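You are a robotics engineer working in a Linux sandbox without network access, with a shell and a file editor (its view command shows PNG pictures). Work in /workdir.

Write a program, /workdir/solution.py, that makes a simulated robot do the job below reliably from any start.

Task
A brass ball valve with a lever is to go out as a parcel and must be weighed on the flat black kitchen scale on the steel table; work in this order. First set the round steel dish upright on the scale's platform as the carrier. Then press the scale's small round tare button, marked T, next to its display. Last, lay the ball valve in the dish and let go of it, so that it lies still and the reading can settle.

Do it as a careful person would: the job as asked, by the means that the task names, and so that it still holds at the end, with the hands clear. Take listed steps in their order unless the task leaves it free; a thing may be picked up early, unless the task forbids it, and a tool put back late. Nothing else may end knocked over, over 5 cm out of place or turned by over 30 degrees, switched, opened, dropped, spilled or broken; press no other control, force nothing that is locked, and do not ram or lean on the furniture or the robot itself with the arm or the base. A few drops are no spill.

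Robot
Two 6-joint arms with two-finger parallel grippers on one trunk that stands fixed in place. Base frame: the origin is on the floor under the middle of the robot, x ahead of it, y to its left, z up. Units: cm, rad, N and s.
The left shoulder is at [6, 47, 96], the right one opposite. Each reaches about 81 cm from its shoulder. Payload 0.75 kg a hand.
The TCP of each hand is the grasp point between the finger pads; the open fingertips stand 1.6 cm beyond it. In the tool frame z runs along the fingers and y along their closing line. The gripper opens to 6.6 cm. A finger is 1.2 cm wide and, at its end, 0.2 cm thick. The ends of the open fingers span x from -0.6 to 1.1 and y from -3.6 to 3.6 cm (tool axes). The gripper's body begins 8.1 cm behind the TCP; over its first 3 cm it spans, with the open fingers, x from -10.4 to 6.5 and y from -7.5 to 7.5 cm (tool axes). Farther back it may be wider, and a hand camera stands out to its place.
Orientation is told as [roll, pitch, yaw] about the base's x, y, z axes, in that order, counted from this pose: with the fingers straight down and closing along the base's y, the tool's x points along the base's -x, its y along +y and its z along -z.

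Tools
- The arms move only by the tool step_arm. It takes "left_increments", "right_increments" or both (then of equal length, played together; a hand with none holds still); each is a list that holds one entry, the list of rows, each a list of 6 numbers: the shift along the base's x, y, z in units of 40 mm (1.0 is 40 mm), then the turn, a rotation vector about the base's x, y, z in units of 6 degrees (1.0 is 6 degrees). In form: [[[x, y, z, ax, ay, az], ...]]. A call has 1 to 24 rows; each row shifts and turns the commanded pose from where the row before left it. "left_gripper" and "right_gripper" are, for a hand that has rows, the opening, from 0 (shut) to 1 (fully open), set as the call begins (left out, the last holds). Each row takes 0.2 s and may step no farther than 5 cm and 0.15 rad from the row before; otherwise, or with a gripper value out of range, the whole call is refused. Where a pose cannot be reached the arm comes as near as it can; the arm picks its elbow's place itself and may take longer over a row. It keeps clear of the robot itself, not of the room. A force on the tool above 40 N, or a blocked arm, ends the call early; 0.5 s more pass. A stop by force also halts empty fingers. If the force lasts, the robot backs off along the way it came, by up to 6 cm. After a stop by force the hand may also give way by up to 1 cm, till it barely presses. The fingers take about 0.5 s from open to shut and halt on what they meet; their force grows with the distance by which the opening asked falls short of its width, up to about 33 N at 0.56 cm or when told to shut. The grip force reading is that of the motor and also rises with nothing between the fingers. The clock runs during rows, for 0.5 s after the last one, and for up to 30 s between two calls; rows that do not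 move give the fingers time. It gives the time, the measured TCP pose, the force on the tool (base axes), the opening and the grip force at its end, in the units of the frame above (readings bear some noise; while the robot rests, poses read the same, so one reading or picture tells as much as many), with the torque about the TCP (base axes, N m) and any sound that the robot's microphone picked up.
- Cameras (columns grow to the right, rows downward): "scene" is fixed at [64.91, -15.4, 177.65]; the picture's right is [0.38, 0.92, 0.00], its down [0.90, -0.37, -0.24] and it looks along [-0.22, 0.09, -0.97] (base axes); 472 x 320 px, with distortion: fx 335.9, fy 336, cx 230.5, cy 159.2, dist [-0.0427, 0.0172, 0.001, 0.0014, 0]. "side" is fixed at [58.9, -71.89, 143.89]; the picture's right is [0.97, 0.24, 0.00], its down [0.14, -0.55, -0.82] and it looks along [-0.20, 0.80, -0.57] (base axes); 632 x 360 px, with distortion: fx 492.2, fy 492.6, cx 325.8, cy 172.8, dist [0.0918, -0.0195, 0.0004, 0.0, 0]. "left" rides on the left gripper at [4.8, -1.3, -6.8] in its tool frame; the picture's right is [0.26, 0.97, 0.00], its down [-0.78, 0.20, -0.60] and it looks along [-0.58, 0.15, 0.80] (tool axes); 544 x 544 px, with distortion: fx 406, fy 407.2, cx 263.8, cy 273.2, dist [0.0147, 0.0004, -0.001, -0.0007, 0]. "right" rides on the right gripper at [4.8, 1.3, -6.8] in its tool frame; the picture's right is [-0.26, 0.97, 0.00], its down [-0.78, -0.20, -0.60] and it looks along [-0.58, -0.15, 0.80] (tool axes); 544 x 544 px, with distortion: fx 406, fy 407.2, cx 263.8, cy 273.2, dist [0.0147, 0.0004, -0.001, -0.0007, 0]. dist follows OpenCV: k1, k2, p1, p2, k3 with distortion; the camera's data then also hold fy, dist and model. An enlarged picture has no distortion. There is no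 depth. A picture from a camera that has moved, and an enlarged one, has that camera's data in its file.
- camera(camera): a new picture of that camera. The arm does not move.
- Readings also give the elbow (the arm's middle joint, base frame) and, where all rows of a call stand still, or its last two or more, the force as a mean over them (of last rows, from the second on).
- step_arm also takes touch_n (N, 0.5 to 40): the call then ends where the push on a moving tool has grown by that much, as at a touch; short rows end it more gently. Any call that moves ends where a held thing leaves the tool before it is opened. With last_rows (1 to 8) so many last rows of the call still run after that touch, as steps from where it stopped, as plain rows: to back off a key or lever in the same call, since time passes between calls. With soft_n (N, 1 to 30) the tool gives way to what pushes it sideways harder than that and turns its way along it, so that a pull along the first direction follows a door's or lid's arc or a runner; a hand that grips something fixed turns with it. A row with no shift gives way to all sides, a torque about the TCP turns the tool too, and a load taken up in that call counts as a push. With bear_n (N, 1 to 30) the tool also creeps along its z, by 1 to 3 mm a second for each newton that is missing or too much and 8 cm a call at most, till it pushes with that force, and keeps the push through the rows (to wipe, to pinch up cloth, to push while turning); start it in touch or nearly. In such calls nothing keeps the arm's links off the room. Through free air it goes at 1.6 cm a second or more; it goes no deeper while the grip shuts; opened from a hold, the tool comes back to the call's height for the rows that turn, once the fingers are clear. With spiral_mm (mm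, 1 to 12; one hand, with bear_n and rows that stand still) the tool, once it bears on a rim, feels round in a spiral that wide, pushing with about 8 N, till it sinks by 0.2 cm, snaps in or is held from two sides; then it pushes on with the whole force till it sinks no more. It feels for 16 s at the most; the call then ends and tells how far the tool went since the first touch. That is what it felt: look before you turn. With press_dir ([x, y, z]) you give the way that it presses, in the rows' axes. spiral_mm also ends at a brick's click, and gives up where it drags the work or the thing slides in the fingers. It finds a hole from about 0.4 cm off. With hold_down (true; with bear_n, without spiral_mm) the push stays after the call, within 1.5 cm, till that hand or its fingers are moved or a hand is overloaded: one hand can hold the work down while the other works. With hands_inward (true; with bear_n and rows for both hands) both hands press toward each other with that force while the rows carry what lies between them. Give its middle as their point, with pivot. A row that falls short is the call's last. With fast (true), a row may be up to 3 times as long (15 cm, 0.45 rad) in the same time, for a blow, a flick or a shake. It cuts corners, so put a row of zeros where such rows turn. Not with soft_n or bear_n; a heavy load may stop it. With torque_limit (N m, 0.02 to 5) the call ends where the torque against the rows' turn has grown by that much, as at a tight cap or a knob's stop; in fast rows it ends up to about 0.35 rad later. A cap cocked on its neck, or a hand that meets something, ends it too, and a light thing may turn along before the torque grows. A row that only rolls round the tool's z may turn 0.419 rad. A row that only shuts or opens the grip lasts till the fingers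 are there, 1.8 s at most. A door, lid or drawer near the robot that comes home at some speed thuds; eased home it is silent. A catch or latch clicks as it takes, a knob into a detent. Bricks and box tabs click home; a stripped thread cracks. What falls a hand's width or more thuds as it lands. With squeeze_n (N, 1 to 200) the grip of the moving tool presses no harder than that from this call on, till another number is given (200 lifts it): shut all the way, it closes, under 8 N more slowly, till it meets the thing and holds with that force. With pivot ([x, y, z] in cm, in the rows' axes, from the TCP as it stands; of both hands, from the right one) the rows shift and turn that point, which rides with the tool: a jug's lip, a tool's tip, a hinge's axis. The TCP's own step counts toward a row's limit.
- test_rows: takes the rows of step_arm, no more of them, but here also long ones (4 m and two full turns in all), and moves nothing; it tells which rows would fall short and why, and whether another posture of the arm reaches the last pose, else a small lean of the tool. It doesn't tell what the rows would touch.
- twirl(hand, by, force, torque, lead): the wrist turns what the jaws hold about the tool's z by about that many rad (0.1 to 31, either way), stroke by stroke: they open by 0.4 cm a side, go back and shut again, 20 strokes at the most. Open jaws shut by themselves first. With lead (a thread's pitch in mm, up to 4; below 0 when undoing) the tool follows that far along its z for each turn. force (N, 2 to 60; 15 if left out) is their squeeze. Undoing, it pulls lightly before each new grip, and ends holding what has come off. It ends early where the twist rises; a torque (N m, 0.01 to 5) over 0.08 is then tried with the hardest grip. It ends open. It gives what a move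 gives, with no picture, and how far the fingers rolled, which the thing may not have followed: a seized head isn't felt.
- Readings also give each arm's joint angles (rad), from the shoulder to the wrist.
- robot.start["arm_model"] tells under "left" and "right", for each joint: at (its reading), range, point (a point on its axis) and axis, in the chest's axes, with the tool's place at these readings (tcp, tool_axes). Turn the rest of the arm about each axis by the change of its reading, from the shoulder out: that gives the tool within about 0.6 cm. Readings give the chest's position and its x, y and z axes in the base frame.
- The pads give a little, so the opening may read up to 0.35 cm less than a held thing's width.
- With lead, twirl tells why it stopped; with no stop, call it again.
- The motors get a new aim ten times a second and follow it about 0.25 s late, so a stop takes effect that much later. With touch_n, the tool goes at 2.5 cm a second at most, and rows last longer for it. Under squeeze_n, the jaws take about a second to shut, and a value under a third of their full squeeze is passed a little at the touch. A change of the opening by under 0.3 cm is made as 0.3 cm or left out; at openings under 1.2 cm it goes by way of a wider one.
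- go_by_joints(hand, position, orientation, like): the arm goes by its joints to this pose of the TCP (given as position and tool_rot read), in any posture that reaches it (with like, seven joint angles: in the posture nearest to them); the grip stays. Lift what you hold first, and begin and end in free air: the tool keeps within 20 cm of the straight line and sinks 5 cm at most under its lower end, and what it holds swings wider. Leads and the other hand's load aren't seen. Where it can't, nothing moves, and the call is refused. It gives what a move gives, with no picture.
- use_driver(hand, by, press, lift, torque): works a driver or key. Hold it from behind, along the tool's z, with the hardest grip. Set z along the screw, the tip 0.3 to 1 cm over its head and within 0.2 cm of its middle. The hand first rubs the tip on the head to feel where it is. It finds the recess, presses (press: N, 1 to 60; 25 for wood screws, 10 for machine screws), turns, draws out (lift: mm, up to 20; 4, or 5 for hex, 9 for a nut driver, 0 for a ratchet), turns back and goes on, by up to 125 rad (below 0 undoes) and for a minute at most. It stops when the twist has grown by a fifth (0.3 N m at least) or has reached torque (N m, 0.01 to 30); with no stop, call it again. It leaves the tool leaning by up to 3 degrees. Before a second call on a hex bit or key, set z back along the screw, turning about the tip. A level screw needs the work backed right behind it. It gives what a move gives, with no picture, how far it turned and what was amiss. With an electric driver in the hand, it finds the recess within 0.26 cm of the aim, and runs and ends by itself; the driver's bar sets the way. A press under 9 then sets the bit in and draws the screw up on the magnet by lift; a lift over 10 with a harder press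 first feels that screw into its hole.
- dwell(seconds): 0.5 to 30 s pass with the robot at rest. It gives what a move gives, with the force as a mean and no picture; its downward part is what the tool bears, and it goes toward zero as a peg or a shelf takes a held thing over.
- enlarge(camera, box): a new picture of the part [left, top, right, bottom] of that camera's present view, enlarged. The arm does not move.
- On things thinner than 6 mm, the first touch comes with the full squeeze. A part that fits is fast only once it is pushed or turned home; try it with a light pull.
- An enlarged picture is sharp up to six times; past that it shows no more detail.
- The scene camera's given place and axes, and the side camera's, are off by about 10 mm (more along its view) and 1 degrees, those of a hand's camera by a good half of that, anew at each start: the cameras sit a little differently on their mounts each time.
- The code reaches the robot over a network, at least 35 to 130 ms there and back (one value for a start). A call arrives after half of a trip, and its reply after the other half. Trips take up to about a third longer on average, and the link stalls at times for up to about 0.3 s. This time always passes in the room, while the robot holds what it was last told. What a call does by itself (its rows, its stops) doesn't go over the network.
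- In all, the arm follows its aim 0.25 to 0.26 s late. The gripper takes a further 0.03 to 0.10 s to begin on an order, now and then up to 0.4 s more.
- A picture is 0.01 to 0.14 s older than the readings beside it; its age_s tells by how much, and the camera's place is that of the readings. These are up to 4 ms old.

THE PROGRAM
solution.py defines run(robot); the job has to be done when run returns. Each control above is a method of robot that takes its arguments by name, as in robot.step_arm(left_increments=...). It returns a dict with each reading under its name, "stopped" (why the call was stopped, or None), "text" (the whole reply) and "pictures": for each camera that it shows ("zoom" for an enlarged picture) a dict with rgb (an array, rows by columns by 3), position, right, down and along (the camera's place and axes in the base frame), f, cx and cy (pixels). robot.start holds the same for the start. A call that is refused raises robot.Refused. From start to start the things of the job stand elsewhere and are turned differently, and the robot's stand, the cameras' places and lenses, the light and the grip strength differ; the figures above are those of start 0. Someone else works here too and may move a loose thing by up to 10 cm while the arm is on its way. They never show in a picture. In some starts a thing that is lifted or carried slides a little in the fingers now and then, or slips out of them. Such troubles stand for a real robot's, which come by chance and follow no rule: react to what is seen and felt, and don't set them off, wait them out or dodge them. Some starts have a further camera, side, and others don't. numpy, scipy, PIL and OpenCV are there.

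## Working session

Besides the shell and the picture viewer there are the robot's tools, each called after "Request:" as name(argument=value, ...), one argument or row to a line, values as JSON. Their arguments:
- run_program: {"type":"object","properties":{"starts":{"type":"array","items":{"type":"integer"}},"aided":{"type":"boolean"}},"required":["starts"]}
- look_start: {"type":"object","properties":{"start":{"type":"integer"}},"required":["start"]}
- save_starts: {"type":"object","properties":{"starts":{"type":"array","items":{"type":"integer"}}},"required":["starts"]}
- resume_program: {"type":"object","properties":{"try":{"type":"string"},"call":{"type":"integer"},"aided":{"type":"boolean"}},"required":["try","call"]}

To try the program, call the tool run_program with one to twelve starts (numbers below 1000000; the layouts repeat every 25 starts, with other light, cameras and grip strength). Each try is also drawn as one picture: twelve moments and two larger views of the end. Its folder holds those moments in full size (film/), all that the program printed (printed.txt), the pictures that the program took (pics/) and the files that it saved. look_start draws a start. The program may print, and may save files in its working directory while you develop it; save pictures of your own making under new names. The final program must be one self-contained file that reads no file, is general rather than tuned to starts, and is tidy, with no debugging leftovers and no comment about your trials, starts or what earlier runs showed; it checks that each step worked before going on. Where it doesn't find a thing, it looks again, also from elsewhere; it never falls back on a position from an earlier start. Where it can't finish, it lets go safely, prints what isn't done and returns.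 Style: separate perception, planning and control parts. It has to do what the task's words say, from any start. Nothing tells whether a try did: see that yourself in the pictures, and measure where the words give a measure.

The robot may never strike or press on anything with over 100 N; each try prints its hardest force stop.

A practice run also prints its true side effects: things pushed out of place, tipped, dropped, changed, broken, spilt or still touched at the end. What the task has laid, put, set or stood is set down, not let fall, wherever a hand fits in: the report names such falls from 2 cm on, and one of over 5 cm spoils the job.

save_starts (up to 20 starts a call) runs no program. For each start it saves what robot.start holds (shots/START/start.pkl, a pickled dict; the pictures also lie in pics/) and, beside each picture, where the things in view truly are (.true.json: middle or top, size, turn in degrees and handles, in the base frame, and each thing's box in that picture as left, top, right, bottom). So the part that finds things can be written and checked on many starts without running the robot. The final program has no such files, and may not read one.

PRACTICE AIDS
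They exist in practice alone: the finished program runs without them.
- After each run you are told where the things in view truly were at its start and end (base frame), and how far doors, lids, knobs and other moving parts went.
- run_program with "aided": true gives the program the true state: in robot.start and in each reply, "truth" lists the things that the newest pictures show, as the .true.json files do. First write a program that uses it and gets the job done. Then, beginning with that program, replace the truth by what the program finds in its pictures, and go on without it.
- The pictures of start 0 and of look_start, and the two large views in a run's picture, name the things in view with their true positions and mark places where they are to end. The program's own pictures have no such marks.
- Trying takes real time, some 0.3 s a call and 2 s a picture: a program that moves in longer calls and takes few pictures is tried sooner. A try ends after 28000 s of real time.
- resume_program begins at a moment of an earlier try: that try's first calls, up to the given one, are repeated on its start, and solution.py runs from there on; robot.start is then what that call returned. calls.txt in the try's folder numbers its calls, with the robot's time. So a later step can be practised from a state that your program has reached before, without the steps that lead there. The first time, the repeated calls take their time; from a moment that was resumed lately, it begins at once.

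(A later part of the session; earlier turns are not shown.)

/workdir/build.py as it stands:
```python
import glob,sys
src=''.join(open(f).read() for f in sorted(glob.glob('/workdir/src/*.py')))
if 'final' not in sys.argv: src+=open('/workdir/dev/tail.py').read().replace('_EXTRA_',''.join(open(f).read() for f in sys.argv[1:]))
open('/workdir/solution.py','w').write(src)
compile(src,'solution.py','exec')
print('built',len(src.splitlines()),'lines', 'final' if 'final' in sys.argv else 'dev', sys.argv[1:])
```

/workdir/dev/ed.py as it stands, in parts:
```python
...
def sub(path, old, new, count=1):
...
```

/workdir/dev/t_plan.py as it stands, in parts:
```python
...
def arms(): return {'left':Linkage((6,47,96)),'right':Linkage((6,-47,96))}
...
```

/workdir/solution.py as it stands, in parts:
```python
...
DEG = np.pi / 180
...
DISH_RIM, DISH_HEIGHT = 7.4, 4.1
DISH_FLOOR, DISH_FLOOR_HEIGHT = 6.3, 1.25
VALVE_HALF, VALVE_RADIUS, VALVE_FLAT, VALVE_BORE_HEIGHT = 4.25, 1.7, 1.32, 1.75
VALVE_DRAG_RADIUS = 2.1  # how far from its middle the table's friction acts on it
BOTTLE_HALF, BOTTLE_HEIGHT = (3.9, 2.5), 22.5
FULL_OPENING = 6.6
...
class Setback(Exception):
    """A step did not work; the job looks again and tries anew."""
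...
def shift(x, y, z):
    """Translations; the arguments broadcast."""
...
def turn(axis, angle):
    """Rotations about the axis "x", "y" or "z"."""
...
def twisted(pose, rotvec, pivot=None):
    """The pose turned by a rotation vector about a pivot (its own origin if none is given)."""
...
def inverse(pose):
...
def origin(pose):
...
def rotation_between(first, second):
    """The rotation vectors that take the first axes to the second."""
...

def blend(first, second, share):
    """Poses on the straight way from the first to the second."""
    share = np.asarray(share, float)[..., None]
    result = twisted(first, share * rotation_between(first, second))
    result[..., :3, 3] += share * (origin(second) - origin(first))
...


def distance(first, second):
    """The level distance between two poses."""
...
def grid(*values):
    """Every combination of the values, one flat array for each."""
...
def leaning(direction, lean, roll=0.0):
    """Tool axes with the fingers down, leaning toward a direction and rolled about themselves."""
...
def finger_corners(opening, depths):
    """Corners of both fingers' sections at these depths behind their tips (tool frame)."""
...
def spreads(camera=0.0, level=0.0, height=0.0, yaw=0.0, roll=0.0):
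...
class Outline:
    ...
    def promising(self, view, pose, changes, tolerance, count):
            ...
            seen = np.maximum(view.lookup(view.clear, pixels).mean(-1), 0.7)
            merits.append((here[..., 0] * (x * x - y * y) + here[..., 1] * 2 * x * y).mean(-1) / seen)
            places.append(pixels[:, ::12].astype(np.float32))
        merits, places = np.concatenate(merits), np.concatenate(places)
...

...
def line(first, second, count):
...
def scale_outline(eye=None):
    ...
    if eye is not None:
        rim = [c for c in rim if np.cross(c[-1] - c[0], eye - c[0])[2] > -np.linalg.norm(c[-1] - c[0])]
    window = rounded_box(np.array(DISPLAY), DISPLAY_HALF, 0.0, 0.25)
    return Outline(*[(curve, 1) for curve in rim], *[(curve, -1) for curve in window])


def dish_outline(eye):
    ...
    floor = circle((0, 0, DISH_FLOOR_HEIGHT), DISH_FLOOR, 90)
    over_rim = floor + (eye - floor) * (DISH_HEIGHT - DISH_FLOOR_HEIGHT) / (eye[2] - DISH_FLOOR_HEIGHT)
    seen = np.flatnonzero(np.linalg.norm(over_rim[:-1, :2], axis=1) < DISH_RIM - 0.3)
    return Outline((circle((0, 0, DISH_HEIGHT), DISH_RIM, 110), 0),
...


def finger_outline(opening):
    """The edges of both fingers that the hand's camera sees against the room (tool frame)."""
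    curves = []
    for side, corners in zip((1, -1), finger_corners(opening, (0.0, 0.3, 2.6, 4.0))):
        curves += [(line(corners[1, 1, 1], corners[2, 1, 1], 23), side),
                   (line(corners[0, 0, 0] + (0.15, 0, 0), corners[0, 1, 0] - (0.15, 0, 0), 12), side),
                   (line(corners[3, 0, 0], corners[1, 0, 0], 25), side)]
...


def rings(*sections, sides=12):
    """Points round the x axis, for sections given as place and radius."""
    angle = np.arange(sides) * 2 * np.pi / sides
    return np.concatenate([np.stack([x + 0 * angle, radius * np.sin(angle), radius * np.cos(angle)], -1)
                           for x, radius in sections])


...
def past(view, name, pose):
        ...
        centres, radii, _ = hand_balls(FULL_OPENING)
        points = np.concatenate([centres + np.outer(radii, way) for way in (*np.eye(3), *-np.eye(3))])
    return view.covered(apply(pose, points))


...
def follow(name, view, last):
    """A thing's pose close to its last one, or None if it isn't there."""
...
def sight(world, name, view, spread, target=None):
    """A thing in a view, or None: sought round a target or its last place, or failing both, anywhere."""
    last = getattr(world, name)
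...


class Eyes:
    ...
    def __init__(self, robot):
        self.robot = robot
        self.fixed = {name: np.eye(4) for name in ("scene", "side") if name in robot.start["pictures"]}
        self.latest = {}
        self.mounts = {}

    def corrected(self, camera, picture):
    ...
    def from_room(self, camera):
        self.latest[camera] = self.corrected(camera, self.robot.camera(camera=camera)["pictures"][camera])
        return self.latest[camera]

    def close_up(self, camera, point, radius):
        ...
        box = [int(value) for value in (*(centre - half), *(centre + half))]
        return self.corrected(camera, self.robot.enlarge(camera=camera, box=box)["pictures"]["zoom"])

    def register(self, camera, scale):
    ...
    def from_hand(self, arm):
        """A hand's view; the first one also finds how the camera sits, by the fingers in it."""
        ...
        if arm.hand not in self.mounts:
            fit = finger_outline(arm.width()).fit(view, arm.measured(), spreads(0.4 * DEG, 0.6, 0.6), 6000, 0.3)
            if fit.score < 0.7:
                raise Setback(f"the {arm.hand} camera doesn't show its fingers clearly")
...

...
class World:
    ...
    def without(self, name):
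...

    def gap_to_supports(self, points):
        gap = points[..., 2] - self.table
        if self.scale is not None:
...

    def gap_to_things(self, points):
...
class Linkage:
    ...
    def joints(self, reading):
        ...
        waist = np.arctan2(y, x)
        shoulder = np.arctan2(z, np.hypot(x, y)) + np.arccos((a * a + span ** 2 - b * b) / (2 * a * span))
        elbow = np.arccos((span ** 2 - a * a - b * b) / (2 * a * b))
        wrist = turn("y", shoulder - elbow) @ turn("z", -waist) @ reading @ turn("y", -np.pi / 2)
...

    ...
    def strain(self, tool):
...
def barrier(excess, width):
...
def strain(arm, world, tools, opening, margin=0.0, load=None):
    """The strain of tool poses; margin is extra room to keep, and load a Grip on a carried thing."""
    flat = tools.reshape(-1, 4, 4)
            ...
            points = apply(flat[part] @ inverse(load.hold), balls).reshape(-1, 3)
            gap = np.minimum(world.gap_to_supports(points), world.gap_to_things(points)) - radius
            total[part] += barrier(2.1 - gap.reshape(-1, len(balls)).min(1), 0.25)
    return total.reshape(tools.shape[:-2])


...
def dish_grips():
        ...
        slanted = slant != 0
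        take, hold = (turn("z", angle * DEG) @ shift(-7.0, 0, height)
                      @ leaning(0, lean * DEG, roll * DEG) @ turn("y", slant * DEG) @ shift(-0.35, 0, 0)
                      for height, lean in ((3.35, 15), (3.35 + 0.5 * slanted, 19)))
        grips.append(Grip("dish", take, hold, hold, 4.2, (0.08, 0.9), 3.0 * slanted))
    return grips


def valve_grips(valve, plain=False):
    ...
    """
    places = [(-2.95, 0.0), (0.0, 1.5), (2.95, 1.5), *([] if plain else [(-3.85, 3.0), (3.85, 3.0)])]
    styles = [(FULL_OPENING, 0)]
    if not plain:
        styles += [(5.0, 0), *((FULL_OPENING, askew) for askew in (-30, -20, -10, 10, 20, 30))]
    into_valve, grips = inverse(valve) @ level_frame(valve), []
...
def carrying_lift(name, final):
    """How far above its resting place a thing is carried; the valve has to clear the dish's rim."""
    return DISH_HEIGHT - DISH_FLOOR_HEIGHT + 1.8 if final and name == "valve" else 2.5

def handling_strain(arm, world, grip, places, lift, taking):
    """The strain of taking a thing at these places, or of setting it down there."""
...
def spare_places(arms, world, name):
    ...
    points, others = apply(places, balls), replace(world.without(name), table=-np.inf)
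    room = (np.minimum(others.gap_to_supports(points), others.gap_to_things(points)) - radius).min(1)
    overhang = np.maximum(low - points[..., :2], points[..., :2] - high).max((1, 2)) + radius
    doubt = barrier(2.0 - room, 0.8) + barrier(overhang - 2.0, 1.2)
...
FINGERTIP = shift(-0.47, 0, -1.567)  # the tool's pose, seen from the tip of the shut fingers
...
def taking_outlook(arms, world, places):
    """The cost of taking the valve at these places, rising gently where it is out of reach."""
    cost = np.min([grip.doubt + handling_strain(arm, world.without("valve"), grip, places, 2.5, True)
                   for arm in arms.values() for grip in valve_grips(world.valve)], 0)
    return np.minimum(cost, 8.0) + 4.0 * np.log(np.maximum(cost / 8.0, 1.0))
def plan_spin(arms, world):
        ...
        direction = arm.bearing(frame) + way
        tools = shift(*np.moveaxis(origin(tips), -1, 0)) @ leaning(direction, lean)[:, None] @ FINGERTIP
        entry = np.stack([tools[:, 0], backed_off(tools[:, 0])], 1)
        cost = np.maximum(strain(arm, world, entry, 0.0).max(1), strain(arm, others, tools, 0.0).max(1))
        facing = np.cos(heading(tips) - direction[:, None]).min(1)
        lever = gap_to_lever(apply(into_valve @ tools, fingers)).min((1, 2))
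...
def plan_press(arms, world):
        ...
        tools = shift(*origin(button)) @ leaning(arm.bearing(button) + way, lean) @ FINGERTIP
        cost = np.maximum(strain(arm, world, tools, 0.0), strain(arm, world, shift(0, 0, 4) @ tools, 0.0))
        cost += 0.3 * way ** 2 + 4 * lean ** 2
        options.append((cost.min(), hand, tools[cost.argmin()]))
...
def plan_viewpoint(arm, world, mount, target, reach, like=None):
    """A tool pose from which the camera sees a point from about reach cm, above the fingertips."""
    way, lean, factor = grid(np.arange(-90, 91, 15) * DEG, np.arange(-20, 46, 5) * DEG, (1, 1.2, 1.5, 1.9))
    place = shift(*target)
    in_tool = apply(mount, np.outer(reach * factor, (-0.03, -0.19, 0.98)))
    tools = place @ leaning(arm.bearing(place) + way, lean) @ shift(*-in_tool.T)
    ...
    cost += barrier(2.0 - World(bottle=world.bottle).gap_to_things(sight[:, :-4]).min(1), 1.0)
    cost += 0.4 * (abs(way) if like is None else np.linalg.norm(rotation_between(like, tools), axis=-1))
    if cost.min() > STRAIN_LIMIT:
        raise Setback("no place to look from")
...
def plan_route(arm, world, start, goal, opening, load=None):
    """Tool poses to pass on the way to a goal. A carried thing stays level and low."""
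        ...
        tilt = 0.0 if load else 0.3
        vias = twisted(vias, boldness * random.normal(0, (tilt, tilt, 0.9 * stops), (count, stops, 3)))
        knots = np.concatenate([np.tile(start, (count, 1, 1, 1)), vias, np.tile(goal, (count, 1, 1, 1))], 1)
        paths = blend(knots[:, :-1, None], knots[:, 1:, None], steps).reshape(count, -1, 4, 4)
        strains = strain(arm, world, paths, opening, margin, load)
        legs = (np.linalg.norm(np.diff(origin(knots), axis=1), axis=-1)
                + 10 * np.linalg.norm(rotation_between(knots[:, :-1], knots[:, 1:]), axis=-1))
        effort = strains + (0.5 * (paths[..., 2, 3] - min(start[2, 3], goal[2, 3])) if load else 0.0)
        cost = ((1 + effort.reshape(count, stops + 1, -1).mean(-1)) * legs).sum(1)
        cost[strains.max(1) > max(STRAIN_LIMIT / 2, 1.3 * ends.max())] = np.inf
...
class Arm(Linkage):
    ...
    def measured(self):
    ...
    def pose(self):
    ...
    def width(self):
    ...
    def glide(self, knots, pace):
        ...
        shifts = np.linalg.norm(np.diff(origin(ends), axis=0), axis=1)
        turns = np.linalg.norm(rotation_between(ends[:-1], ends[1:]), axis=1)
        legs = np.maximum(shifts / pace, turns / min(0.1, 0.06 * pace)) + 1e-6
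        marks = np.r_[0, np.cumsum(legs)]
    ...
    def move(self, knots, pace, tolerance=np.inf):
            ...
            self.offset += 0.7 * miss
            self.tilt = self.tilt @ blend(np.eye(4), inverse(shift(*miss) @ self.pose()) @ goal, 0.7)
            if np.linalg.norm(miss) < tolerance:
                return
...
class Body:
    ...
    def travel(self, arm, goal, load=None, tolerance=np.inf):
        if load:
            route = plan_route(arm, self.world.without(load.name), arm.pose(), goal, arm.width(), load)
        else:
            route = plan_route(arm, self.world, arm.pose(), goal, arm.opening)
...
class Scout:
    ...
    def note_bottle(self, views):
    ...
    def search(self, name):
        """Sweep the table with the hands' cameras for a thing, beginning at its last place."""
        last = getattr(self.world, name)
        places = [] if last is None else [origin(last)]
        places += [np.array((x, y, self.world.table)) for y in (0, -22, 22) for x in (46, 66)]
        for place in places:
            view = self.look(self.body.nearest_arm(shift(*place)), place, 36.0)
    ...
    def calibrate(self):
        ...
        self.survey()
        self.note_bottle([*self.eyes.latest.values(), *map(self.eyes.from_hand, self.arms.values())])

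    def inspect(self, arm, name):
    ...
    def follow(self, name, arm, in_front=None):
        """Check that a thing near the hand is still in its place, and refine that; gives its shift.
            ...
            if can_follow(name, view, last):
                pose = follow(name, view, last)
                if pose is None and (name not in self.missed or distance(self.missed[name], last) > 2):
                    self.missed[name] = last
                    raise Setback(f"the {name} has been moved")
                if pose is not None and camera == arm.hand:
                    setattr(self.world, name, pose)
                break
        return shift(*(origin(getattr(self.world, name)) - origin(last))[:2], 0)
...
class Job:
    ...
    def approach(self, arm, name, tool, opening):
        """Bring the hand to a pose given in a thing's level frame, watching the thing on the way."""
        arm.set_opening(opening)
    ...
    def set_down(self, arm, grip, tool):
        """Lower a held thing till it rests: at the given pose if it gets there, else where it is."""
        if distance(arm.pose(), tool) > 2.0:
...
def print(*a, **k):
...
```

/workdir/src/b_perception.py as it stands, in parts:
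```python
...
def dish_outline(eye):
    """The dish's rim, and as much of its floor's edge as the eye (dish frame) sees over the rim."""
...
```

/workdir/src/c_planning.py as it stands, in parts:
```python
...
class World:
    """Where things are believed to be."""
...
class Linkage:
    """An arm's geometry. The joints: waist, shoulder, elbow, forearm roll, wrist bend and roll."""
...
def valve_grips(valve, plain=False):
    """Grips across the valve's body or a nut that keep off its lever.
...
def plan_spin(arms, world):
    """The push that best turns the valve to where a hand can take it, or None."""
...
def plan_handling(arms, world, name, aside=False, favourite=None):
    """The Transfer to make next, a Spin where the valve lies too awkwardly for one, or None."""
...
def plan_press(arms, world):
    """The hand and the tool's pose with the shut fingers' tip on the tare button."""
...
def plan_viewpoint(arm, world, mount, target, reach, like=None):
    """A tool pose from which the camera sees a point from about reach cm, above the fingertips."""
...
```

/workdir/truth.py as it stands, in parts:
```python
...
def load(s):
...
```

```bash
cd /workdir && cp -r src src_run016 && cat dev/ed.py && cat > /tmp/tidy.py <<'E'
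exec(open('/workdir/dev/ed.py').read())
sub(B,'''            merits.append((here[..., 0] * (x * x - y * y) + here[..., 1] * 2 * x * y).mean(-1) / seen)
''','''            agreement = here[..., 0] * (x * x - y * y) + here[..., 1] * 2 * x * y
            merits.append(agreement.mean(-1) / seen)
''')
sub(B,'''        rim = [c for c in rim if np.cross(c[-1] - c[0], eye - c[0])[2] > -np.linalg.norm(c[-1] - c[0])]
''','''        rim = [c for c in rim
               if np.cross(c[-1] - c[0], eye - c[0])[2] > -np.linalg.norm(c[-1] - c[0])]
''')
sub(B,'''    over_rim = floor + (eye - floor) * (DISH_HEIGHT - DISH_FLOOR_HEIGHT) / (eye[2] - DISH_FLOOR_HEIGHT)
''','''    over_rim = floor + (eye - floor) * DISH_DEPTH / (eye[2] - DISH_FLOOR_HEIGHT)
''')
sub(A,'''DISH_FLOOR, DISH_FLOOR_HEIGHT = 6.3, 1.25
''','''DISH_FLOOR, DISH_FLOOR_HEIGHT = 6.3, 1.25
DISH_DEPTH = DISH_HEIGHT - DISH_FLOOR_HEIGHT
''')
sub(C,'''    return DISH_HEIGHT - DISH_FLOOR_HEIGHT + 1.8 if''','''    return DISH_DEPTH + 1.8 if''')
sub(B,'''    curves = []
    for side, corners in zip((1, -1), finger_corners(opening, (0.0, 0.3, 2.6, 4.0))):
''','''    curves, inset = [], (0.15, 0, 0)
    for side, corners in zip((1, -1), finger_corners(opening, (0.0, 0.3, 2.6, 4.0))):
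''')
sub(B,'''line(corners[0, 0, 0] + (0.15, 0, 0), corners[0, 1, 0] - (0.15, 0, 0), 12)''','''line(corners[0, 0, 0] + inset, corners[0, 1, 0] - inset, 12)''')
sub(B,'''    angle = np.arange(sides) * 2 * np.pi / sides
    return np.concatenate([np.stack([x + 0 * angle, radius * np.sin(angle), radius * np.cos(angle)], -1)
                           for x, radius in sections])
''','''    return np.array([(x, radius * np.sin(angle), radius * np.cos(angle))
                     for x, radius in sections for angle in np.arange(sides) * 2 * np.pi / sides])
''')
sub(B,'''        points = np.concatenate([centres + np.outer(radii, way) for way in (*np.eye(3), *-np.eye(3))])
''','''        ways = np.r_[np.eye(3), -np.eye(3)]
        points = np.concatenate([centres + np.outer(radii, way) for way in ways])
''')
sub(B,'''"""A thing in a view, or None: sought round a target or its last place, or failing both, anywhere."""''',
 '''"""A thing in a view, or None: sought round a target, else its last place, else anywhere."""''')
sub(B,'''        self.fixed = {name: np.eye(4) for name in ("scene", "side") if name in robot.start["pictures"]}
''','''        self.fixed = {name: np.eye(4) for name in ("scene", "side")
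                      if name in robot.start["pictures"]}
''')
sub(B,'''        self.latest[camera] = self.corrected(camera, self.robot.camera(camera=camera)["pictures"][camera])
''','''        picture = self.robot.camera(camera=camera)["pictures"][camera]
        self.latest[camera] = self.corrected(camera, picture)
''')
sub(B,'''        return self.corrected(camera, self.robot.enlarge(camera=camera, box=box)["pictures"]["zoom"])
''','''        picture = self.robot.enlarge(camera=camera, box=box)["pictures"]["zoom"]
        return self.corrected(camera, picture)
''')
sub(B,'''            fit = finger_outline(arm.width()).fit(view, arm.measured(), spreads(0.4 * DEG, 0.6, 0.6), 6000, 0.3)
''','''            free = spreads(0.4 * DEG, 0.6, 0.6)
            fit = finger_outline(arm.width()).fit(view, arm.measured(), free, 6000, 0.3)
''')
sub(C,'''        shoulder = np.arctan2(z, np.hypot(x, y)) + np.arccos((a * a + span ** 2 - b * b) / (2 * a * span))
''','''        slope = np.arctan2(z, np.hypot(x, y))
        shoulder = slope + np.arccos((a * a + span ** 2 - b * b) / (2 * a * span))
''')
sub(C,'''"""The strain of tool poses; margin is extra room to keep, and load a Grip on a carried thing."""''',
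 '''"""The strain of tool poses; margin is extra room to keep, load the Grip on a carried thing."""''')
sub(C,'''        take, hold = (turn("z", angle * DEG) @ shift(-7.0, 0, height)
                      @ leaning(0, lean * DEG, roll * DEG) @ turn("y", slant * DEG) @ shift(-0.35, 0, 0)
''','''        take, hold = (turn("z", angle * DEG) @ shift(-7.0, 0, height)
                      @ leaning(0, lean * DEG, roll * DEG)
                      @ turn("y", slant * DEG) @ shift(-0.35, 0, 0)
''')
sub(C,'''    places = [(-2.95, 0.0), (0.0, 1.5), (2.95, 1.5), *([] if plain else [(-3.85, 3.0), (3.85, 3.0)])]
    styles = [(FULL_OPENING, 0)]
    if not plain:
''','''    places, styles = [(-2.95, 0.0), (0.0, 1.5), (2.95, 1.5)], [(FULL_OPENING, 0)]
    if not plain:
        places += [(-3.85, 3.0), (3.85, 3.0)]
''')
sub(C,'''    room = (np.minimum(others.gap_to_supports(points), others.gap_to_things(points)) - radius).min(1)
''','''    room = others.gap(points).min(1) - radius
''')
sub(C,'''            gap = np.minimum(world.gap_to_supports(points), world.gap_to_things(points)) - radius
            total[part] += barrier(2.1 - gap.reshape(-1, len(balls)).min(1), 0.25)
''','''            gap = world.gap(points).reshape(-1, len(balls)) - radius
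            total[part] += barrier(2.1 - gap.min(1), 0.25)
''')
sub(C,'''    def gap_to_supports(self, points):
''','''    def gap(self, points):
        return np.minimum(self.gap_to_supports(points), self.gap_to_things(points))

    def gap_to_supports(self, points):
''')
sub(C,'''    cost = np.min([grip.doubt + handling_strain(arm, world.without("valve"), grip, places, 2.5, True)
''','''    others, lift = world.without("valve"), carrying_lift("valve", False)
    cost = np.min([grip.doubt + handling_strain(arm, others, grip, places, lift, True)
''')
sub(C,'''        tools = shift(*np.moveaxis(origin(tips), -1, 0)) @ leaning(direction, lean)[:, None] @ FINGERTIP
''','''        axes = leaning(direction, lean)[:, None]
        tools = shift(*np.moveaxis(origin(tips), -1, 0)) @ axes @ FINGERTIP
''')
sub(C,'''        cost = np.maximum(strain(arm, world, entry, 0.0).max(1), strain(arm, others, tools, 0.0).max(1))
''','''        cost = np.c_[strain(arm, world, entry, 0.0), strain(arm, others, tools, 0.0)].max(1)
''')
sub(C,'''        cost = np.maximum(strain(arm, world, tools, 0.0), strain(arm, world, shift(0, 0, 4) @ tools, 0.0))
''','''        cost = strain(arm, world, np.stack([tools, shift(0, 0, 4.0) @ tools]), 0.0).max(0)
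''')
sub(C,'''    way, lean, factor = grid(np.arange(-90, 91, 15) * DEG, np.arange(-20, 46, 5) * DEG, (1, 1.2, 1.5, 1.9))
''','''    way, lean, factor = grid(np.arange(-90, 91, 15) * DEG, np.arange(-20, 46, 5) * DEG,
                             (1, 1.2, 1.5, 1.9))
''')
sub(C,'''    cost += 0.4 * (abs(way) if like is None else np.linalg.norm(rotation_between(like, tools), axis=-1))
''','''    cost += 0.4 * (abs(way) if like is None else angle_between(like, tools))
''')
sub(A,'''def blend(first, second, share):
''','''def angle_between(first, second):
    return np.linalg.norm(rotation_between(first, second), axis=-1)


def blend(first, second, share):
''')
sub(C,'''        vias = twisted(vias, boldness * random.normal(0, (tilt, tilt, 0.9 * stops), (count, stops, 3)))
        knots = np.concatenate([np.tile(start, (count, 1, 1, 1)), vias, np.tile(goal, (count, 1, 1, 1))], 1)
''','''        twists = boldness * random.normal(0, (tilt, tilt, 0.9 * stops), (count, stops, 3))
        knots = np.array([(start, *between, goal) for between in twisted(vias, twists)])
''')
sub(C,'''                + 10 * np.linalg.norm(rotation_between(knots[:, :-1], knots[:, 1:]), axis=-1))
        effort = strains + (0.5 * (paths[..., 2, 3] - min(start[2, 3], goal[2, 3])) if load else 0.0)
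''','''                + 10 * angle_between(knots[:, :-1], knots[:, 1:]))
        rise = paths[..., 2, 3] - min(start[2, 3], goal[2, 3])
        effort = strains + (0.5 * rise if load else 0.0)
''')
sub(D,'''        turns = np.linalg.norm(rotation_between(ends[:-1], ends[1:]), axis=1)
''','''        turns = angle_between(ends[:-1], ends[1:])
''')
sub(D,'''            self.tilt = self.tilt @ blend(np.eye(4), inverse(shift(*miss) @ self.pose()) @ goal, 0.7)
''','''            askew = inverse(shift(*miss) @ self.pose()) @ goal
            self.tilt = self.tilt @ blend(np.eye(4), askew, 0.7)
''')
sub(D,'''            route = plan_route(arm, self.world.without(load.name), arm.pose(), goal, arm.width(), load)
''','''            others = self.world.without(load.name)
            route = plan_route(arm, others, arm.pose(), goal, arm.width(), load)
''')
sub(E,'''        self.note_bottle([*self.eyes.latest.values(), *map(self.eyes.from_hand, self.arms.values())])
''','''        hand_views = [self.eyes.from_hand(arm) for arm in self.arms.values()]
        self.note_bottle([*self.eyes.latest.values(), *hand_views])
''')
sub(E,'''        last = getattr(self.world, name)
        for camera in (arm.hand, *self.eyes.fixed):
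''','''        last = getattr(self.world, name)
        missed_before = name in self.missed and distance(self.missed[name], last) < 2
        for camera in (arm.hand, *self.eyes.fixed):
''')
sub(E,'''                pose = follow(name, view, last)
                if pose is None and (name not in self.missed or distance(self.missed[name], last) > 2):
                    self.missed[name] = last
                    raise Setback(f"the {name} has been moved")
                if pose is not None and camera == arm.hand:
                    setattr(self.world, name, pose)
''','''                pose = follow(name, view, last)
                if pose is not None and camera == arm.hand:
                    setattr(self.world, name, pose)
                elif (pose is None or distance(pose, last) > 1.3) and not missed_before:
                    self.missed[name] = last
                    raise Setback(f"the {name} is not where it was seen")
''')
sub(E,'''"""Bring the hand to a pose given in a thing's level frame, watching the thing on the way."""''',
 '''"""Bring the hand to a pose given in a thing's level frame, watching the thing meanwhile."""''')
sub(E,'''"""Lower a held thing till it rests: at the given pose if it gets there, else where it is."""''',
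 '''"""Lower a held thing till it rests: at the given pose if it can, else where it is."""''')
E
python /tmp/tidy.py && awk 'length>100 {print FILENAME":"FNR": "$0}' src/*.py; python build.py final; python - <<'E'
import ast,collections,re
src=open('/workdir/solution.py').read(); t=ast.parse(src)
names=set()
for n in ast.walk(t):
    if isinstance(n,(ast.FunctionDef,ast.ClassDef)): names.add(n.name)
    if isinstance(n,ast.Name) and isinstance(n.ctx,ast.Store): names.add(n.id)
    if isinstance(n,ast.Attribute) and isinstance(n.ctx,ast.Store): names.add(n.attr)
    if isinstance(n,ast.alias): names.add((n.asname or n.name).split('.')[0])
print('used once:',[n for n in names if len(re.findall(r'\b'+n+r'\b',src))<2])
for f in ast.walk(t):
    if isinstance(f,ast.FunctionDef):
        loads={n.id for n in ast.walk(f) if isinstance(n,ast.Name) and isinstance(n.ctx,ast.Load)}
        st={n.id for n in ast.walk(f) if isinstance(n,ast.Name) and isinstance(n.ctx,ast.Store)}|{a.arg for a in f.args.args}
        u=st-loads-{'_','self'}
        if u: print(f.name,u)
E
```

```text
A='/workdir/src/a_common.py'; B='/workdir/src/b_perception.py'; C='/workdir/src/c_planning.py'; D='/workdir/src/d_control.py'; E='/workdir/src/e_job.py'
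def sub(path, old, new, count=1):
    s=open(path).read()
    assert s.count(old)>=1, (path, old)
    open(path,'w').write(s.replace(old,new) if count==0 else s.replace(old,new,count))
def between(path, first, last, new):
    s=open(path).read(); i=s.index(first); j=len(s) if last is None else s.index(last,i+1)
    open(path,'w').write(s[:i]+new+s[j:])
built 1726 lines final ['final']
used once: ['BUTTON_RADIUS']
```

```bash
cd /workdir && sed -i '/^BUTTON_RADIUS/d' src/a_common.py && python build.py final && cat > /tmp/reg.py <<'E'
import glob,pickle,numpy as np,types,sys
def mod(d):
    m=types.ModuleType(d); sys.modules[d]=m
    exec(''.join(open(f).read() for f in sorted(glob.glob(f'/workdir/{d}/*.py'))),m.__dict__); return m
old,new=mod('src_run016'),mod('src')
print([len(new.valve_grips(new.turn('x',r*new.DEG))) for r in range(-180,181,15)])
print([len(new.valve_grips(new.turn('x',r*new.DEG),True)) for r in range(-180,181,15)])
for r in ('016_start128','016_start145','014_start7','014_start23'):
    L=pickle.load(open(f'/workdir/runs/{r}/log.pkl','rb'))
    for n in (30,110):
        x=L[n][1]; out=[]
        for m in (old,new):
            w=m.World(**x['world']); arms={}
            for h,s in (('left',1),('right',-1)):
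                a=m.Linkage((6,47*s,96)); a.skew=x['skew'][h]; a.hand=h; arms[h]=a
            res=[]
            for name in ('dish','valve'):
                p=m.plan_handling(arms,w,name)
                res.append(p.cost if p else -1); res.append((p.place if hasattr(p,'place') else p.path).sum() if p else 0)
            res.append(m.plan_press(arms,w)[1].sum())
            v=m.plan_viewpoint(arms['left'],w,x['mounts']['left'],m.origin(w.scale),34.,m.leaning(0.3,0.2)); res.append(v.sum())
            res.append(np.sum(m.plan_route(arms['left'],w,m.shift(29.,33.,110.)@m.leaning(0.,0.),v,6.6)))
            sp=m.plan_spin(arms,w); res.append(sp.cost if sp else -1)
            res.append(sum(p.sum() for p,_ in m.VALVE_PARTS)+m.finger_outline(6.).points.sum()+m.dish_outline(np.array([9,3,20.])).points.sum())
            out.append(np.array(res))
        print(r,n,abs(out[0]-out[1]).max())
E
python /tmp/reg.py
```

```text
built 1725 lines final ['final']
[132, 132, 132, 132, 132, 132, 131, 114, 97, 90, 98, 173, 198, 173, 98, 90, 97, 114, 131, 132, 132, 132, 132, 132, 132]
[15, 15, 15, 15, 15, 15, 15, 13, 12, 11, 12, 24, 27, 24, 12, 11, 12, 13, 15, 15, 15, 15, 15, 15, 15]
016_start128 30 0.0
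016_start128 110 0.0
016_start145 30 0.0
016_start145 110 0.0
014_start7 30 0.0
014_start7 110 0.0
014_start23 30 0.0
014_start23 110 0.0
```

Request:
run_program(
  starts=[200,201,202,203,204,205,206,207,208,209,210,211],
  aided=false,
)

```text
start 200: the program ran to its end; ended at 237 s after 142 calls; force stops 0; side effects: none; picture: runs/017_start200/film.png
truly, at the start (base frame, cm): steel parts dish middle [39.5, -23.2, 87.1], turned -26.0 degrees; kitchen scale pan top [53.8, 11.2, 86.8], turned -90.0 degrees; kitchen scale tare button middle [43.4, 5.7, 86.9], slid to -0.0 (shut 0.0, open 0.2); ball valve middle [70.8, -18.0, 87.2], turned -175.0 degrees; stirring rod middle [50.0, -36.5, 85.3], turned 4.0 degrees; kitchen scale middle [52.0, 11.2, 85.9], turned -90.0 degrees; safety goggles middle [44.0, -48.0, 88.7], turned -70.0 degrees; lab beaker middle [59.8, -50.0, 89.7], turned 0.0 degrees; washing-up liquid middle [72.0, -32.8, 96.2], turned -90.0 degrees; ball valve lever middle [69.3, -18.1, 89.8], turned to 0.0 degrees (shut 90.0, open 0.0); measuring jug middle [76.5, -45.0, 92.2], turned 0.0 degrees; fluxed brass coupling middle [70.0, -56.0, 86.4], turned 15.0 degrees; hose clip middle [62.0, -62.0, 85.6], turned 70.0 degrees
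truly, at the end (base frame, cm): steel parts dish middle [54.1, 11.4, 88.9], turned -22.0 degrees; kitchen scale pan top [53.8, 11.2, 86.8], turned -90.0 degrees; kitchen scale tare button middle [43.4, 5.7, 86.9], slid to -0.0 (shut 0.0, open 0.2); ball valve middle [54.2, 11.6, 90.4], turned -51.0 degrees; safety goggles middle [44.0, -48.0, 88.7], turned -70.0 degrees; stirring rod middle [50.0, -36.5, 85.3], turned 4.0 degrees; ball valve lever middle [55.1, 10.4, 93.0], turned to 0.0 degrees (shut 90.0, open 0.0); kitchen scale middle [52.0, 11.2, 85.9], turned -90.0 degrees; lab beaker middle [59.8, -50.0, 89.7], turned 0.0 degrees
truly, parts that move: kitchen scale tare button slides from 0 (shut) to 2 (open) mm: -0 at the start, -0 to 2 on the way, -0 at the end; ball valve lever turns from 90 (shut) to 0 (open) degrees: 0 at the start, 0 to 0 on the way, 0 at the end
Done: the valve lies in the dish on the tared scale.

start 201: the program ran to its end; ended at 214 s after 132 calls; force stops 0; side effects: none; picture: runs/017_start201/film.png
truly, at the start (base frame, cm): steel parts dish middle [40.8, -11.1, 87.1], turned 55.0 degrees; kitchen scale pan top [53.8, 13.4, 86.8], turned -90.0 degrees; kitchen scale tare button middle [43.4, 7.9, 86.9], slid to -0.0 (shut 0.0, open 0.2); ball valve middle [65.5, -14.4, 87.2], turned 15.0 degrees; kitchen scale middle [52.0, 13.4, 85.9], turned -90.0 degrees; ball valve lever middle [66.9, -14.0, 89.8], turned to 0.0 degrees (shut 90.0, open 0.0); stirring rod middle [50.0, -46.5, 85.3], turned 4.0 degrees; washing-up liquid middle [72.0, -30.6, 96.2], turned -90.0 degrees
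truly, at the end (base frame, cm): steel parts dish middle [54.2, 13.5, 88.9], turned 55.0 degrees; kitchen scale pan top [53.8, 13.4, 86.8], turned -90.0 degrees; kitchen scale tare button middle [43.4, 7.9, 86.9], slid to -0.0 (shut 0.0, open 0.2); ball valve middle [54.3, 13.3, 90.4], turned -7.0 degrees; stirring rod middle [50.0, -46.5, 85.3], turned 4.0 degrees; safety goggles middle [44.0, -58.0, 88.7], turned -70.0 degrees; ball valve lever middle [55.8, 13.1, 93.0], turned to 0.0 degrees (shut 90.0, open 0.0); kitchen scale middle [52.0, 13.4, 85.9], turned -90.0 degrees
truly, parts that move: kitchen scale tare button slides from 0 (shut) to 2 (open) mm: -0 at the start, -0 to 2 on the way, -0 at the end; ball valve lever turns from 90 (shut) to 0 (open) degrees: 0 at the start, 0 to 0 on the way, 0 at the end
Setback: the right arm was held up: stopped in row 6 (right hand): the held thing left the tool; the commanded pose is now the measured one
Done: the valve lies in the dish on the tared scale.

start 202: the program ran to its end; ended at 142 s after 90 calls; force stops 0; side effects: none; picture: runs/017_start202/film.png
truly, at the start (base frame, cm): steel parts dish middle [38.7, -8.0, 87.1], turned -115.0 degrees; kitchen scale pan top [53.8, 23.4, 86.8], turned -90.0 degrees; kitchen scale tare button middle [43.4, 17.9, 86.9], slid to -0.0 (shut 0.0, open 0.2); ball valve middle [61.6, 7.3, 87.2], turned -44.0 degrees; kitchen scale middle [52.0, 23.4, 85.9], turned -90.0 degrees; ball valve lever middle [62.7, 6.3, 89.8], turned to 0.0 degrees (shut 90.0, open 0.0); stirring rod middle [50.0, -41.5, 85.3], turned 4.0 degrees; washing-up liquid middle [72.0, -20.6, 96.2], turned -90.0 degrees
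truly, at the end (base frame, cm): steel parts dish middle [53.0, 23.1, 88.9], turned -125.0 degrees; kitchen scale pan top [53.8, 23.4, 86.8], turned -90.0 degrees; kitchen scale tare button middle [43.4, 17.9, 86.9], slid to -0.0 (shut 0.0, open 0.2); ball valve middle [53.1, 23.0, 90.4], turned -71.0 degrees; ball valve lever middle [53.6, 21.6, 93.0], turned to 0.0 degrees (shut 90.0, open 0.0); safety goggles middle [44.0, -53.0, 88.7], turned -70.0 degrees; stirring rod middle [50.0, -41.5, 85.3], turned 4.0 degrees; kitchen scale middle [52.0, 23.4, 85.9], turned -90.0 degrees; lab beaker middle [59.8, -55.0, 89.7], turned 0.0 degrees
truly, parts that move: kitchen scale tare button slides from 0 (shut) to 2 (open) mm: -0 at the start, -0 to 1.1 on the way, -0 at the end; ball valve lever turns from 90 (shut) to 0 (open) degrees: 0 at the start, 0 to 0 on the way, 0 at the end
Done: the valve lies in the dish on the tared scale.

start 203: the program ran to its end; ended at 263 s after 156 calls; force stops 0; side effects: none; picture: runs/017_start203/film.png
truly, at the start (base frame, cm): steel parts dish middle [41.3, -21.8, 87.1], turned -22.0 degrees; kitchen scale pan top [58.8, 8.0, 86.8], turned -90.0 degrees; kitchen scale tare button middle [48.4, 2.5, 86.9], slid to -0.0 (shut 0.0, open 0.2); ball valve middle [75.0, -17.4, 87.2], turned 46.0 degrees; kitchen scale middle [57.0, 8.0, 85.9], turned -90.0 degrees; stirring rod middle [50.0, -46.5, 85.3], turned 4.0 degrees
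truly, at the end (base frame, cm): steel parts dish middle [58.8, 7.9, 88.9], turned -47.0 degrees; kitchen scale pan top [58.8, 8.0, 86.8], turned -90.0 degrees; kitchen scale tare button middle [48.4, 2.5, 86.9], slid to -0.0 (shut 0.0, open 0.2); ball valve middle [59.9, 7.2, 90.4], turned -30.0 degrees; stirring rod middle [50.0, -46.5, 85.3], turned 4.0 degrees; safety goggles middle [44.0, -58.0, 88.7], turned -70.0 degrees; kitchen scale middle [57.0, 8.0, 85.9], turned -90.0 degrees
truly, parts that move: kitchen scale tare button slides from 0 (shut) to 2 (open) mm: -0 at the start, -0 to 1.5 on the way, -0 at the end; ball valve lever turns from 90 (shut) to 0 (open) degrees: 0 at the start, 0 to 0 on the way, 0 at the end
Setback: the right arm was held up: stopped in row 11 (right hand): the held thing left the tool; the commanded pose is now the measured one
Done: the valve lies in the dish on the tared scale.

start 204: the program ran to its end; ended at 295 s after 171 calls; force stops 0; side effects: none; picture: runs/017_start204/film.png
truly, at the start (base frame, cm): steel parts dish middle [41.6, -22.7, 87.1], turned -38.0 degrees; kitchen scale pan top [53.8, 11.2, 86.8], turned -90.0 degrees; kitchen scale tare button middle [43.4, 5.7, 86.9], slid to -0.0 (shut 0.0, open 0.2); ball valve middle [58.4, -30.0, 87.2], turned -1.0 degrees; kitchen scale middle [52.0, 11.2, 85.9], turned -90.0 degrees; stirring rod middle [50.0, -36.5, 85.3], turned 4.0 degrees; safety goggles middle [44.0, -48.0, 88.7], turned -70.0 degrees; ball valve lever middle [59.9, -30.0, 89.8], turned to 0.0 degrees (shut 90.0, open 0.0); lab beaker middle [59.8, -50.0, 89.7], turned 0.0 degrees; washing-up liquid middle [72.0, -32.8, 96.2], turned -90.0 degrees
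truly, at the end (base frame, cm): steel parts dish middle [54.0, 11.3, 88.9], turned -36.0 degrees; kitchen scale pan top [53.8, 11.2, 86.8], turned -90.0 degrees; kitchen scale tare button middle [43.4, 5.7, 86.9], slid to -0.0 (shut 0.0, open 0.2); ball valve middle [53.7, 11.5, 90.4], turned -20.0 degrees; safety goggles middle [44.0, -48.0, 88.7], turned -70.0 degrees; stirring rod middle [50.0, -36.5, 85.3], turned 4.0 degrees; ball valve lever middle [55.1, 11.0, 93.0], turned to 0.0 degrees (shut 90.0, open 0.0); kitchen scale middle [52.0, 11.2, 85.9], turned -90.0 degrees; lab beaker middle [59.8, -50.0, 89.7], turned 0.0 degrees
truly, parts that move: kitchen scale tare button slides from 0 (shut) to 2 (open) mm: -0 at the start, -0 to 2 on the way, -0 at the end; ball valve lever turns from 90 (shut) to 0 (open) degrees: 0 at the start, 0 to 0 on the way, 0 at the end
Setback: the dish is not where it was seen
Done: the valve lies in the dish on the tared scale.

start 205: the program ran to its end; ended at 223 s after 142 calls; force stops 0; side effects: none; picture: runs/017_start205/film.png
truly, at the start (base frame, cm): steel parts dish middle [38.1, -20.4, 87.1], turned 18.0 degrees; kitchen scale pan top [49.8, 13.0, 86.8], turned -90.0 degrees; kitchen scale tare button middle [39.4, 7.5, 86.9], slid to -0.0 (shut 0.0, open 0.2); ball valve middle [61.4, -9.7, 87.2], turned -156.0 degrees; kitchen scale middle [48.0, 13.0, 85.9], turned -90.0 degrees; stirring rod middle [50.0, -41.5, 85.3], turned 4.0 degrees; ball valve lever middle [60.0, -10.3, 89.8], turned to 0.0 degrees (shut 90.0, open 0.0); washing-up liquid middle [68.0, -31.0, 96.2], turned -90.0 degrees; safety goggles middle [44.0, -53.0, 88.7], turned -70.0 degrees; lab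 beaker middle [59.8, -55.0, 89.7], turned 0.0 degrees
truly, at the end (base frame, cm): steel parts dish middle [49.9, 13.6, 88.9], turned 28.0 degrees; kitchen scale pan top [49.8, 13.0, 86.8], turned -90.0 degrees; kitchen scale tare button middle [39.4, 7.5, 86.9], slid to -0.0 (shut 0.0, open 0.2); ball valve middle [50.1, 13.6, 90.4], turned -72.0 degrees; safety goggles middle [44.0, -53.0, 88.7], turned -70.0 degrees; stirring rod middle [50.0, -41.5, 85.3], turned 4.0 degrees; ball valve lever middle [50.6, 12.2, 93.0], turned to 0.0 degrees (shut 90.0, open 0.0); kitchen scale middle [48.0, 13.0, 85.9], turned -90.0 degrees; washing-up liquid middle [68.0, -31.0, 96.2], turned -90.0 degrees; lab beaker middle [59.8, -55.0, 89.7], turned 0.0 degrees
truly, parts that move: kitchen scale tare button slides from 0 (shut) to 2 (open) mm: -0 at the start, -0 to 2 on the way, -0 at the end; ball valve lever turns from 90 (shut) to 0 (open) degrees: 0 at the start, 0 to 0 on the way, 0 at the end
Done: the valve lies in the dish on the tared scale.

start 206: the program ran to its end; ended at 185 s after 117 calls; force stops 0; side effects: none; picture: runs/017_start206/film.png
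truly, at the start (base frame, cm): steel parts dish middle [48.3, -4.9, 87.1], turned 131.0 degrees; kitchen scale pan top [53.8, 15.6, 86.8], turned -90.0 degrees; kitchen scale tare button middle [43.4, 10.1, 86.9], slid to -0.0 (shut 0.0, open 0.2); ball valve middle [66.3, -13.3, 87.2], turned -120.0 degrees; kitchen scale middle [52.0, 15.6, 85.9], turned -90.0 degrees; ball valve lever middle [65.6, -14.6, 89.8], turned to 0.0 degrees (shut 90.0, open 0.0)
truly, at the end (base frame, cm): steel parts dish middle [52.5, 14.4, 88.9], turned 121.0 degrees; kitchen scale pan top [53.8, 15.6, 86.8], turned -90.0 degrees; kitchen scale tare button middle [43.4, 10.1, 86.9], slid to -0.0 (shut 0.0, open 0.2); ball valve middle [52.3, 14.4, 90.4], turned -71.0 degrees; stirring rod middle [50.0, -46.5, 85.3], turned 4.0 degrees; ball valve lever middle [52.8, 12.9, 93.0], turned to 0.0 degrees (shut 90.0, open 0.0); safety goggles middle [44.0, -58.0, 88.7], turned -70.0 degrees; kitchen scale middle [52.0, 15.6, 85.9], turned -90.0 degrees
truly, parts that move: kitchen scale tare button slides from 0 (shut) to 2 (open) mm: -0 at the start, -0 to 2 on the way, -0 at the end; ball valve lever turns from 90 (shut) to 0 (open) degrees: 0 at the start, 0 to 0 on the way, 0 at the end
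Done: the valve lies in the dish on the tared scale.

start 207: the program ran to its end; ended at 310 s after 178 calls; force stops 0; side effects: none; picture: runs/017_start207/film.png
truly, at the start (base frame, cm): steel parts dish middle [43.7, -15.1, 87.1], turned -55.0 degrees; kitchen scale pan top [53.8, 8.9, 86.8], turned -90.0 degrees; kitchen scale tare button middle [43.4, 3.4, 86.9], slid to -0.0 (shut 0.0, open 0.2); ball valve middle [67.8, -7.7, 87.2], turned 125.0 degrees; kitchen scale middle [52.0, 8.9, 85.9], turned -90.0 degrees; ball valve lever middle [66.9, -6.5, 89.8], turned to 0.0 degrees (shut 90.0, open 0.0)
truly, at the end (base frame, cm): steel parts dish middle [53.4, 8.5, 88.9], turned -64.0 degrees; kitchen scale pan top [53.8, 8.9, 86.8], turned -90.0 degrees; kitchen scale tare button middle [43.4, 3.4, 86.9], slid to -0.0 (shut 0.0, open 0.2); ball valve middle [53.5, 8.2, 90.4], turned -61.0 degrees; ball valve lever middle [54.2, 6.9, 93.0], turned to 0.0 degrees (shut 90.0, open 0.0); stirring rod middle [50.0, -56.5, 85.3], turned 4.0 degrees; kitchen scale middle [52.0, 8.9, 85.9], turned -90.0 degrees; safety goggles middle [44.0, -68.0, 88.7], turned -70.0 degrees
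truly, parts that move: kitchen scale tare button slides from 0 (shut) to 2 (open) mm: -0 at the start, -0 to 2 on the way, -0 at the end; ball valve lever turns from 90 (shut) to 0 (open) degrees: 0 at the start, 0 to 0 on the way, 0 at the end
Setback: the dish is not where it was seen
Done: the valve lies in the dish on the tared scale.

start 208: the program ran to its end; ended at 169 s after 95 calls; force stops 0; side effects: none; picture: runs/017_start208/film.png
truly, at the start (base frame, cm): steel parts dish middle [37.5, -25.8, 87.1], turned 98.0 degrees; kitchen scale pan top [50.1, 8.0, 86.8], turned -90.0 degrees; kitchen scale tare button middle [39.7, 2.5, 86.9], slid to -0.0 (shut 0.0, open 0.2); ball valve middle [65.7, -12.1, 87.2], turned 27.0 degrees; kitchen scale middle [48.3, 8.0, 85.9], turned -90.0 degrees; stirring rod middle [50.0, -46.5, 85.3], turned 4.0 degrees; washing-up liquid middle [68.3, -36.0, 96.2], turned -90.0 degrees; safety goggles middle [44.0, -58.0, 88.7], turned -70.0 degrees; ball valve lever middle [67.0, -11.4, 89.8], turned to 0.0 degrees (shut 90.0, open 0.0)
truly, at the end (base frame, cm): steel parts dish middle [50.6, 7.9, 88.9], turned 33.0 degrees; kitchen scale pan top [50.1, 8.0, 86.8], turned -90.0 degrees; kitchen scale tare button middle [39.7, 2.5, 86.9], slid to -0.0 (shut 0.0, open 0.2); ball valve middle [51.4, 9.0, 90.4], turned 51.0 degrees; stirring rod middle [50.0, -46.5, 85.3], turned 4.0 degrees; safety goggles middle [44.0, -58.0, 88.7], turned -70.0 degrees; ball valve lever middle [52.4, 10.1, 93.0], turned to 0.0 degrees (shut 90.0, open 0.0); kitchen scale middle [48.3, 8.0, 85.9], turned -90.0 degrees; washing-up liquid middle [68.3, -36.0, 96.2], turned -90.0 degrees
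truly, parts that move: kitchen scale tare button slides from 0 (shut) to 2 (open) mm: -0 at the start, -0 to 2 on the way, -0 at the end; ball valve lever turns from 90 (shut) to 0 (open) degrees: 0 at the start, 0 to 0 on the way, 0 at the end
Done: the valve lies in the dish on the tared scale.

start 209: the program ran to its end; ended at 189 s after 117 calls; force stops 0; side effects: none; picture: runs/017_start209/film.png
truly, at the start (base frame, cm): steel parts dish middle [49.0, -17.3, 87.1], turned -138.0 degrees; kitchen scale pan top [53.8, 8.0, 86.8], turned -90.0 degrees; kitchen scale tare button middle [43.4, 2.5, 86.9], slid to -0.0 (shut 0.0, open 0.2); ball valve middle [71.2, -18.6, 87.2], turned -136.0 degrees; kitchen scale middle [52.0, 8.0, 85.9], turned -90.0 degrees
truly, at the end (base frame, cm): steel parts dish middle [52.8, 6.9, 88.9], turned -113.0 degrees; kitchen scale pan top [53.8, 8.0, 86.8], turned -90.0 degrees; kitchen scale tare button middle [43.4, 2.5, 86.9], slid to -0.0 (shut 0.0, open 0.2); ball valve middle [54.6, 7.6, 90.4], turned -125.0 degrees; ball valve lever middle [53.8, 6.4, 93.0], turned to -0.0 degrees (shut 90.0, open 0.0); stirring rod middle [50.0, -56.5, 85.3], turned 4.0 degrees; kitchen scale middle [52.0, 8.0, 85.9], turned -90.0 degrees; safety goggles middle [44.0, -68.0, 88.7], turned -70.0 degrees
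truly, parts that move: kitchen scale tare button slides from 0 (shut) to 2 (open) mm: -0 at the start, -0 to 2 on the way, -0 at the end; ball valve lever turns from 90 (shut) to 0 (open) degrees: 0 at the start, 0 to 0 on the way, -0 at the end
Done: the valve lies in the dish on the tared scale.

start 210: the program ran to its end; ended at 205 s after 126 calls; force stops 0; side effects: none; picture: runs/017_start210/film.png
truly, at the start (base frame, cm): steel parts dish middle [44.1, 0.9, 87.1], turned -97.0 degrees; kitchen scale pan top [58.8, 21.7, 86.8], turned -90.0 degrees; kitchen scale tare button middle [48.4, 16.2, 86.9], slid to -0.0 (shut 0.0, open 0.2); ball valve middle [53.2, -12.4, 87.2], turned 29.0 degrees; ball valve lever middle [54.5, -11.7, 89.8], turned to 0.0 degrees (shut 90.0, open 0.0); kitchen scale middle [57.0, 21.7, 85.9], turned -90.0 degrees; stirring rod middle [55.0, -41.5, 85.3], turned 4.0 degrees
truly, at the end (base frame, cm): steel parts dish middle [58.3, 21.3, 88.9], turned -99.0 degrees; kitchen scale pan top [58.8, 21.7, 86.8], turned -90.0 degrees; kitchen scale tare button middle [48.4, 16.2, 86.9], slid to -0.0 (shut 0.0, open 0.2); ball valve middle [58.6, 21.2, 90.4], turned 0.0 degrees; safety goggles middle [49.0, -53.0, 88.7], turned -70.0 degrees; ball valve lever middle [60.0, 21.2, 93.0], turned to 0.0 degrees (shut 90.0, open 0.0); stirring rod middle [55.0, -41.5, 85.3], turned 4.0 degrees; kitchen scale middle [57.0, 21.7, 85.9], turned -90.0 degrees
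truly, parts that move: kitchen scale tare button slides from 0 (shut) to 2 (open) mm: -0 at the start, -0 to 2 on the way, -0 at the end; ball valve lever turns from 90 (shut) to 0 (open) degrees: 0 at the start, 0 to 0 on the way, 0 at the end
Setback: the valve slipped as it was lifted
Done: the valve lies in the dish on the tared scale.

start 211: the program ran to its end; ended at 303 s after 168 calls; force stops 0; side effects: none; picture: runs/017_start211/film.png
truly, at the start (base frame, cm): steel parts dish middle [42.5, -14.9, 87.1], turned -161.0 degrees; kitchen scale pan top [64.8, 8.0, 86.8], turned -90.0 degrees; kitchen scale tare button middle [54.4, 2.5, 86.9], slid to -0.0 (shut 0.0, open 0.2); ball valve middle [60.3, -15.5, 87.2], turned 102.0 degrees; ball valve lever middle [60.0, -14.0, 89.8], turned to 0.0 degrees (shut 90.0, open 0.0); stirring rod middle [50.0, -46.5, 85.3], turned 4.0 degrees; safety goggles middle [44.0, -58.0, 88.7], turned -70.0 degrees; kitchen scale middle [63.0, 8.0, 85.9], turned -90.0 degrees
truly, at the end (base frame, cm): steel parts dish middle [65.1, 8.0, 88.9], turned -134.0 degrees; kitchen scale pan top [64.8, 8.0, 86.8], turned -90.0 degrees; kitchen scale tare button middle [54.4, 2.5, 86.9], slid to -0.0 (shut 0.0, open 0.2); ball valve middle [66.1, 7.4, 90.4], turned -31.0 degrees; stirring rod middle [50.0, -46.5, 85.3], turned 4.0 degrees; safety goggles middle [44.0, -58.0, 88.7], turned -70.0 degrees
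truly, parts that move: kitchen scale tare button slides from 0 (shut) to 2 (open) mm: -0 at the start, -0 to 0.9 on the way, -0 at the end; ball valve lever turns from 90 (shut) to 0 (open) degrees: 0 at the start, 0 to 0 on the way, 0 at the end
Setback: the scale is not where it was seen
Done: the valve lies in the dish on the tared scale.
```

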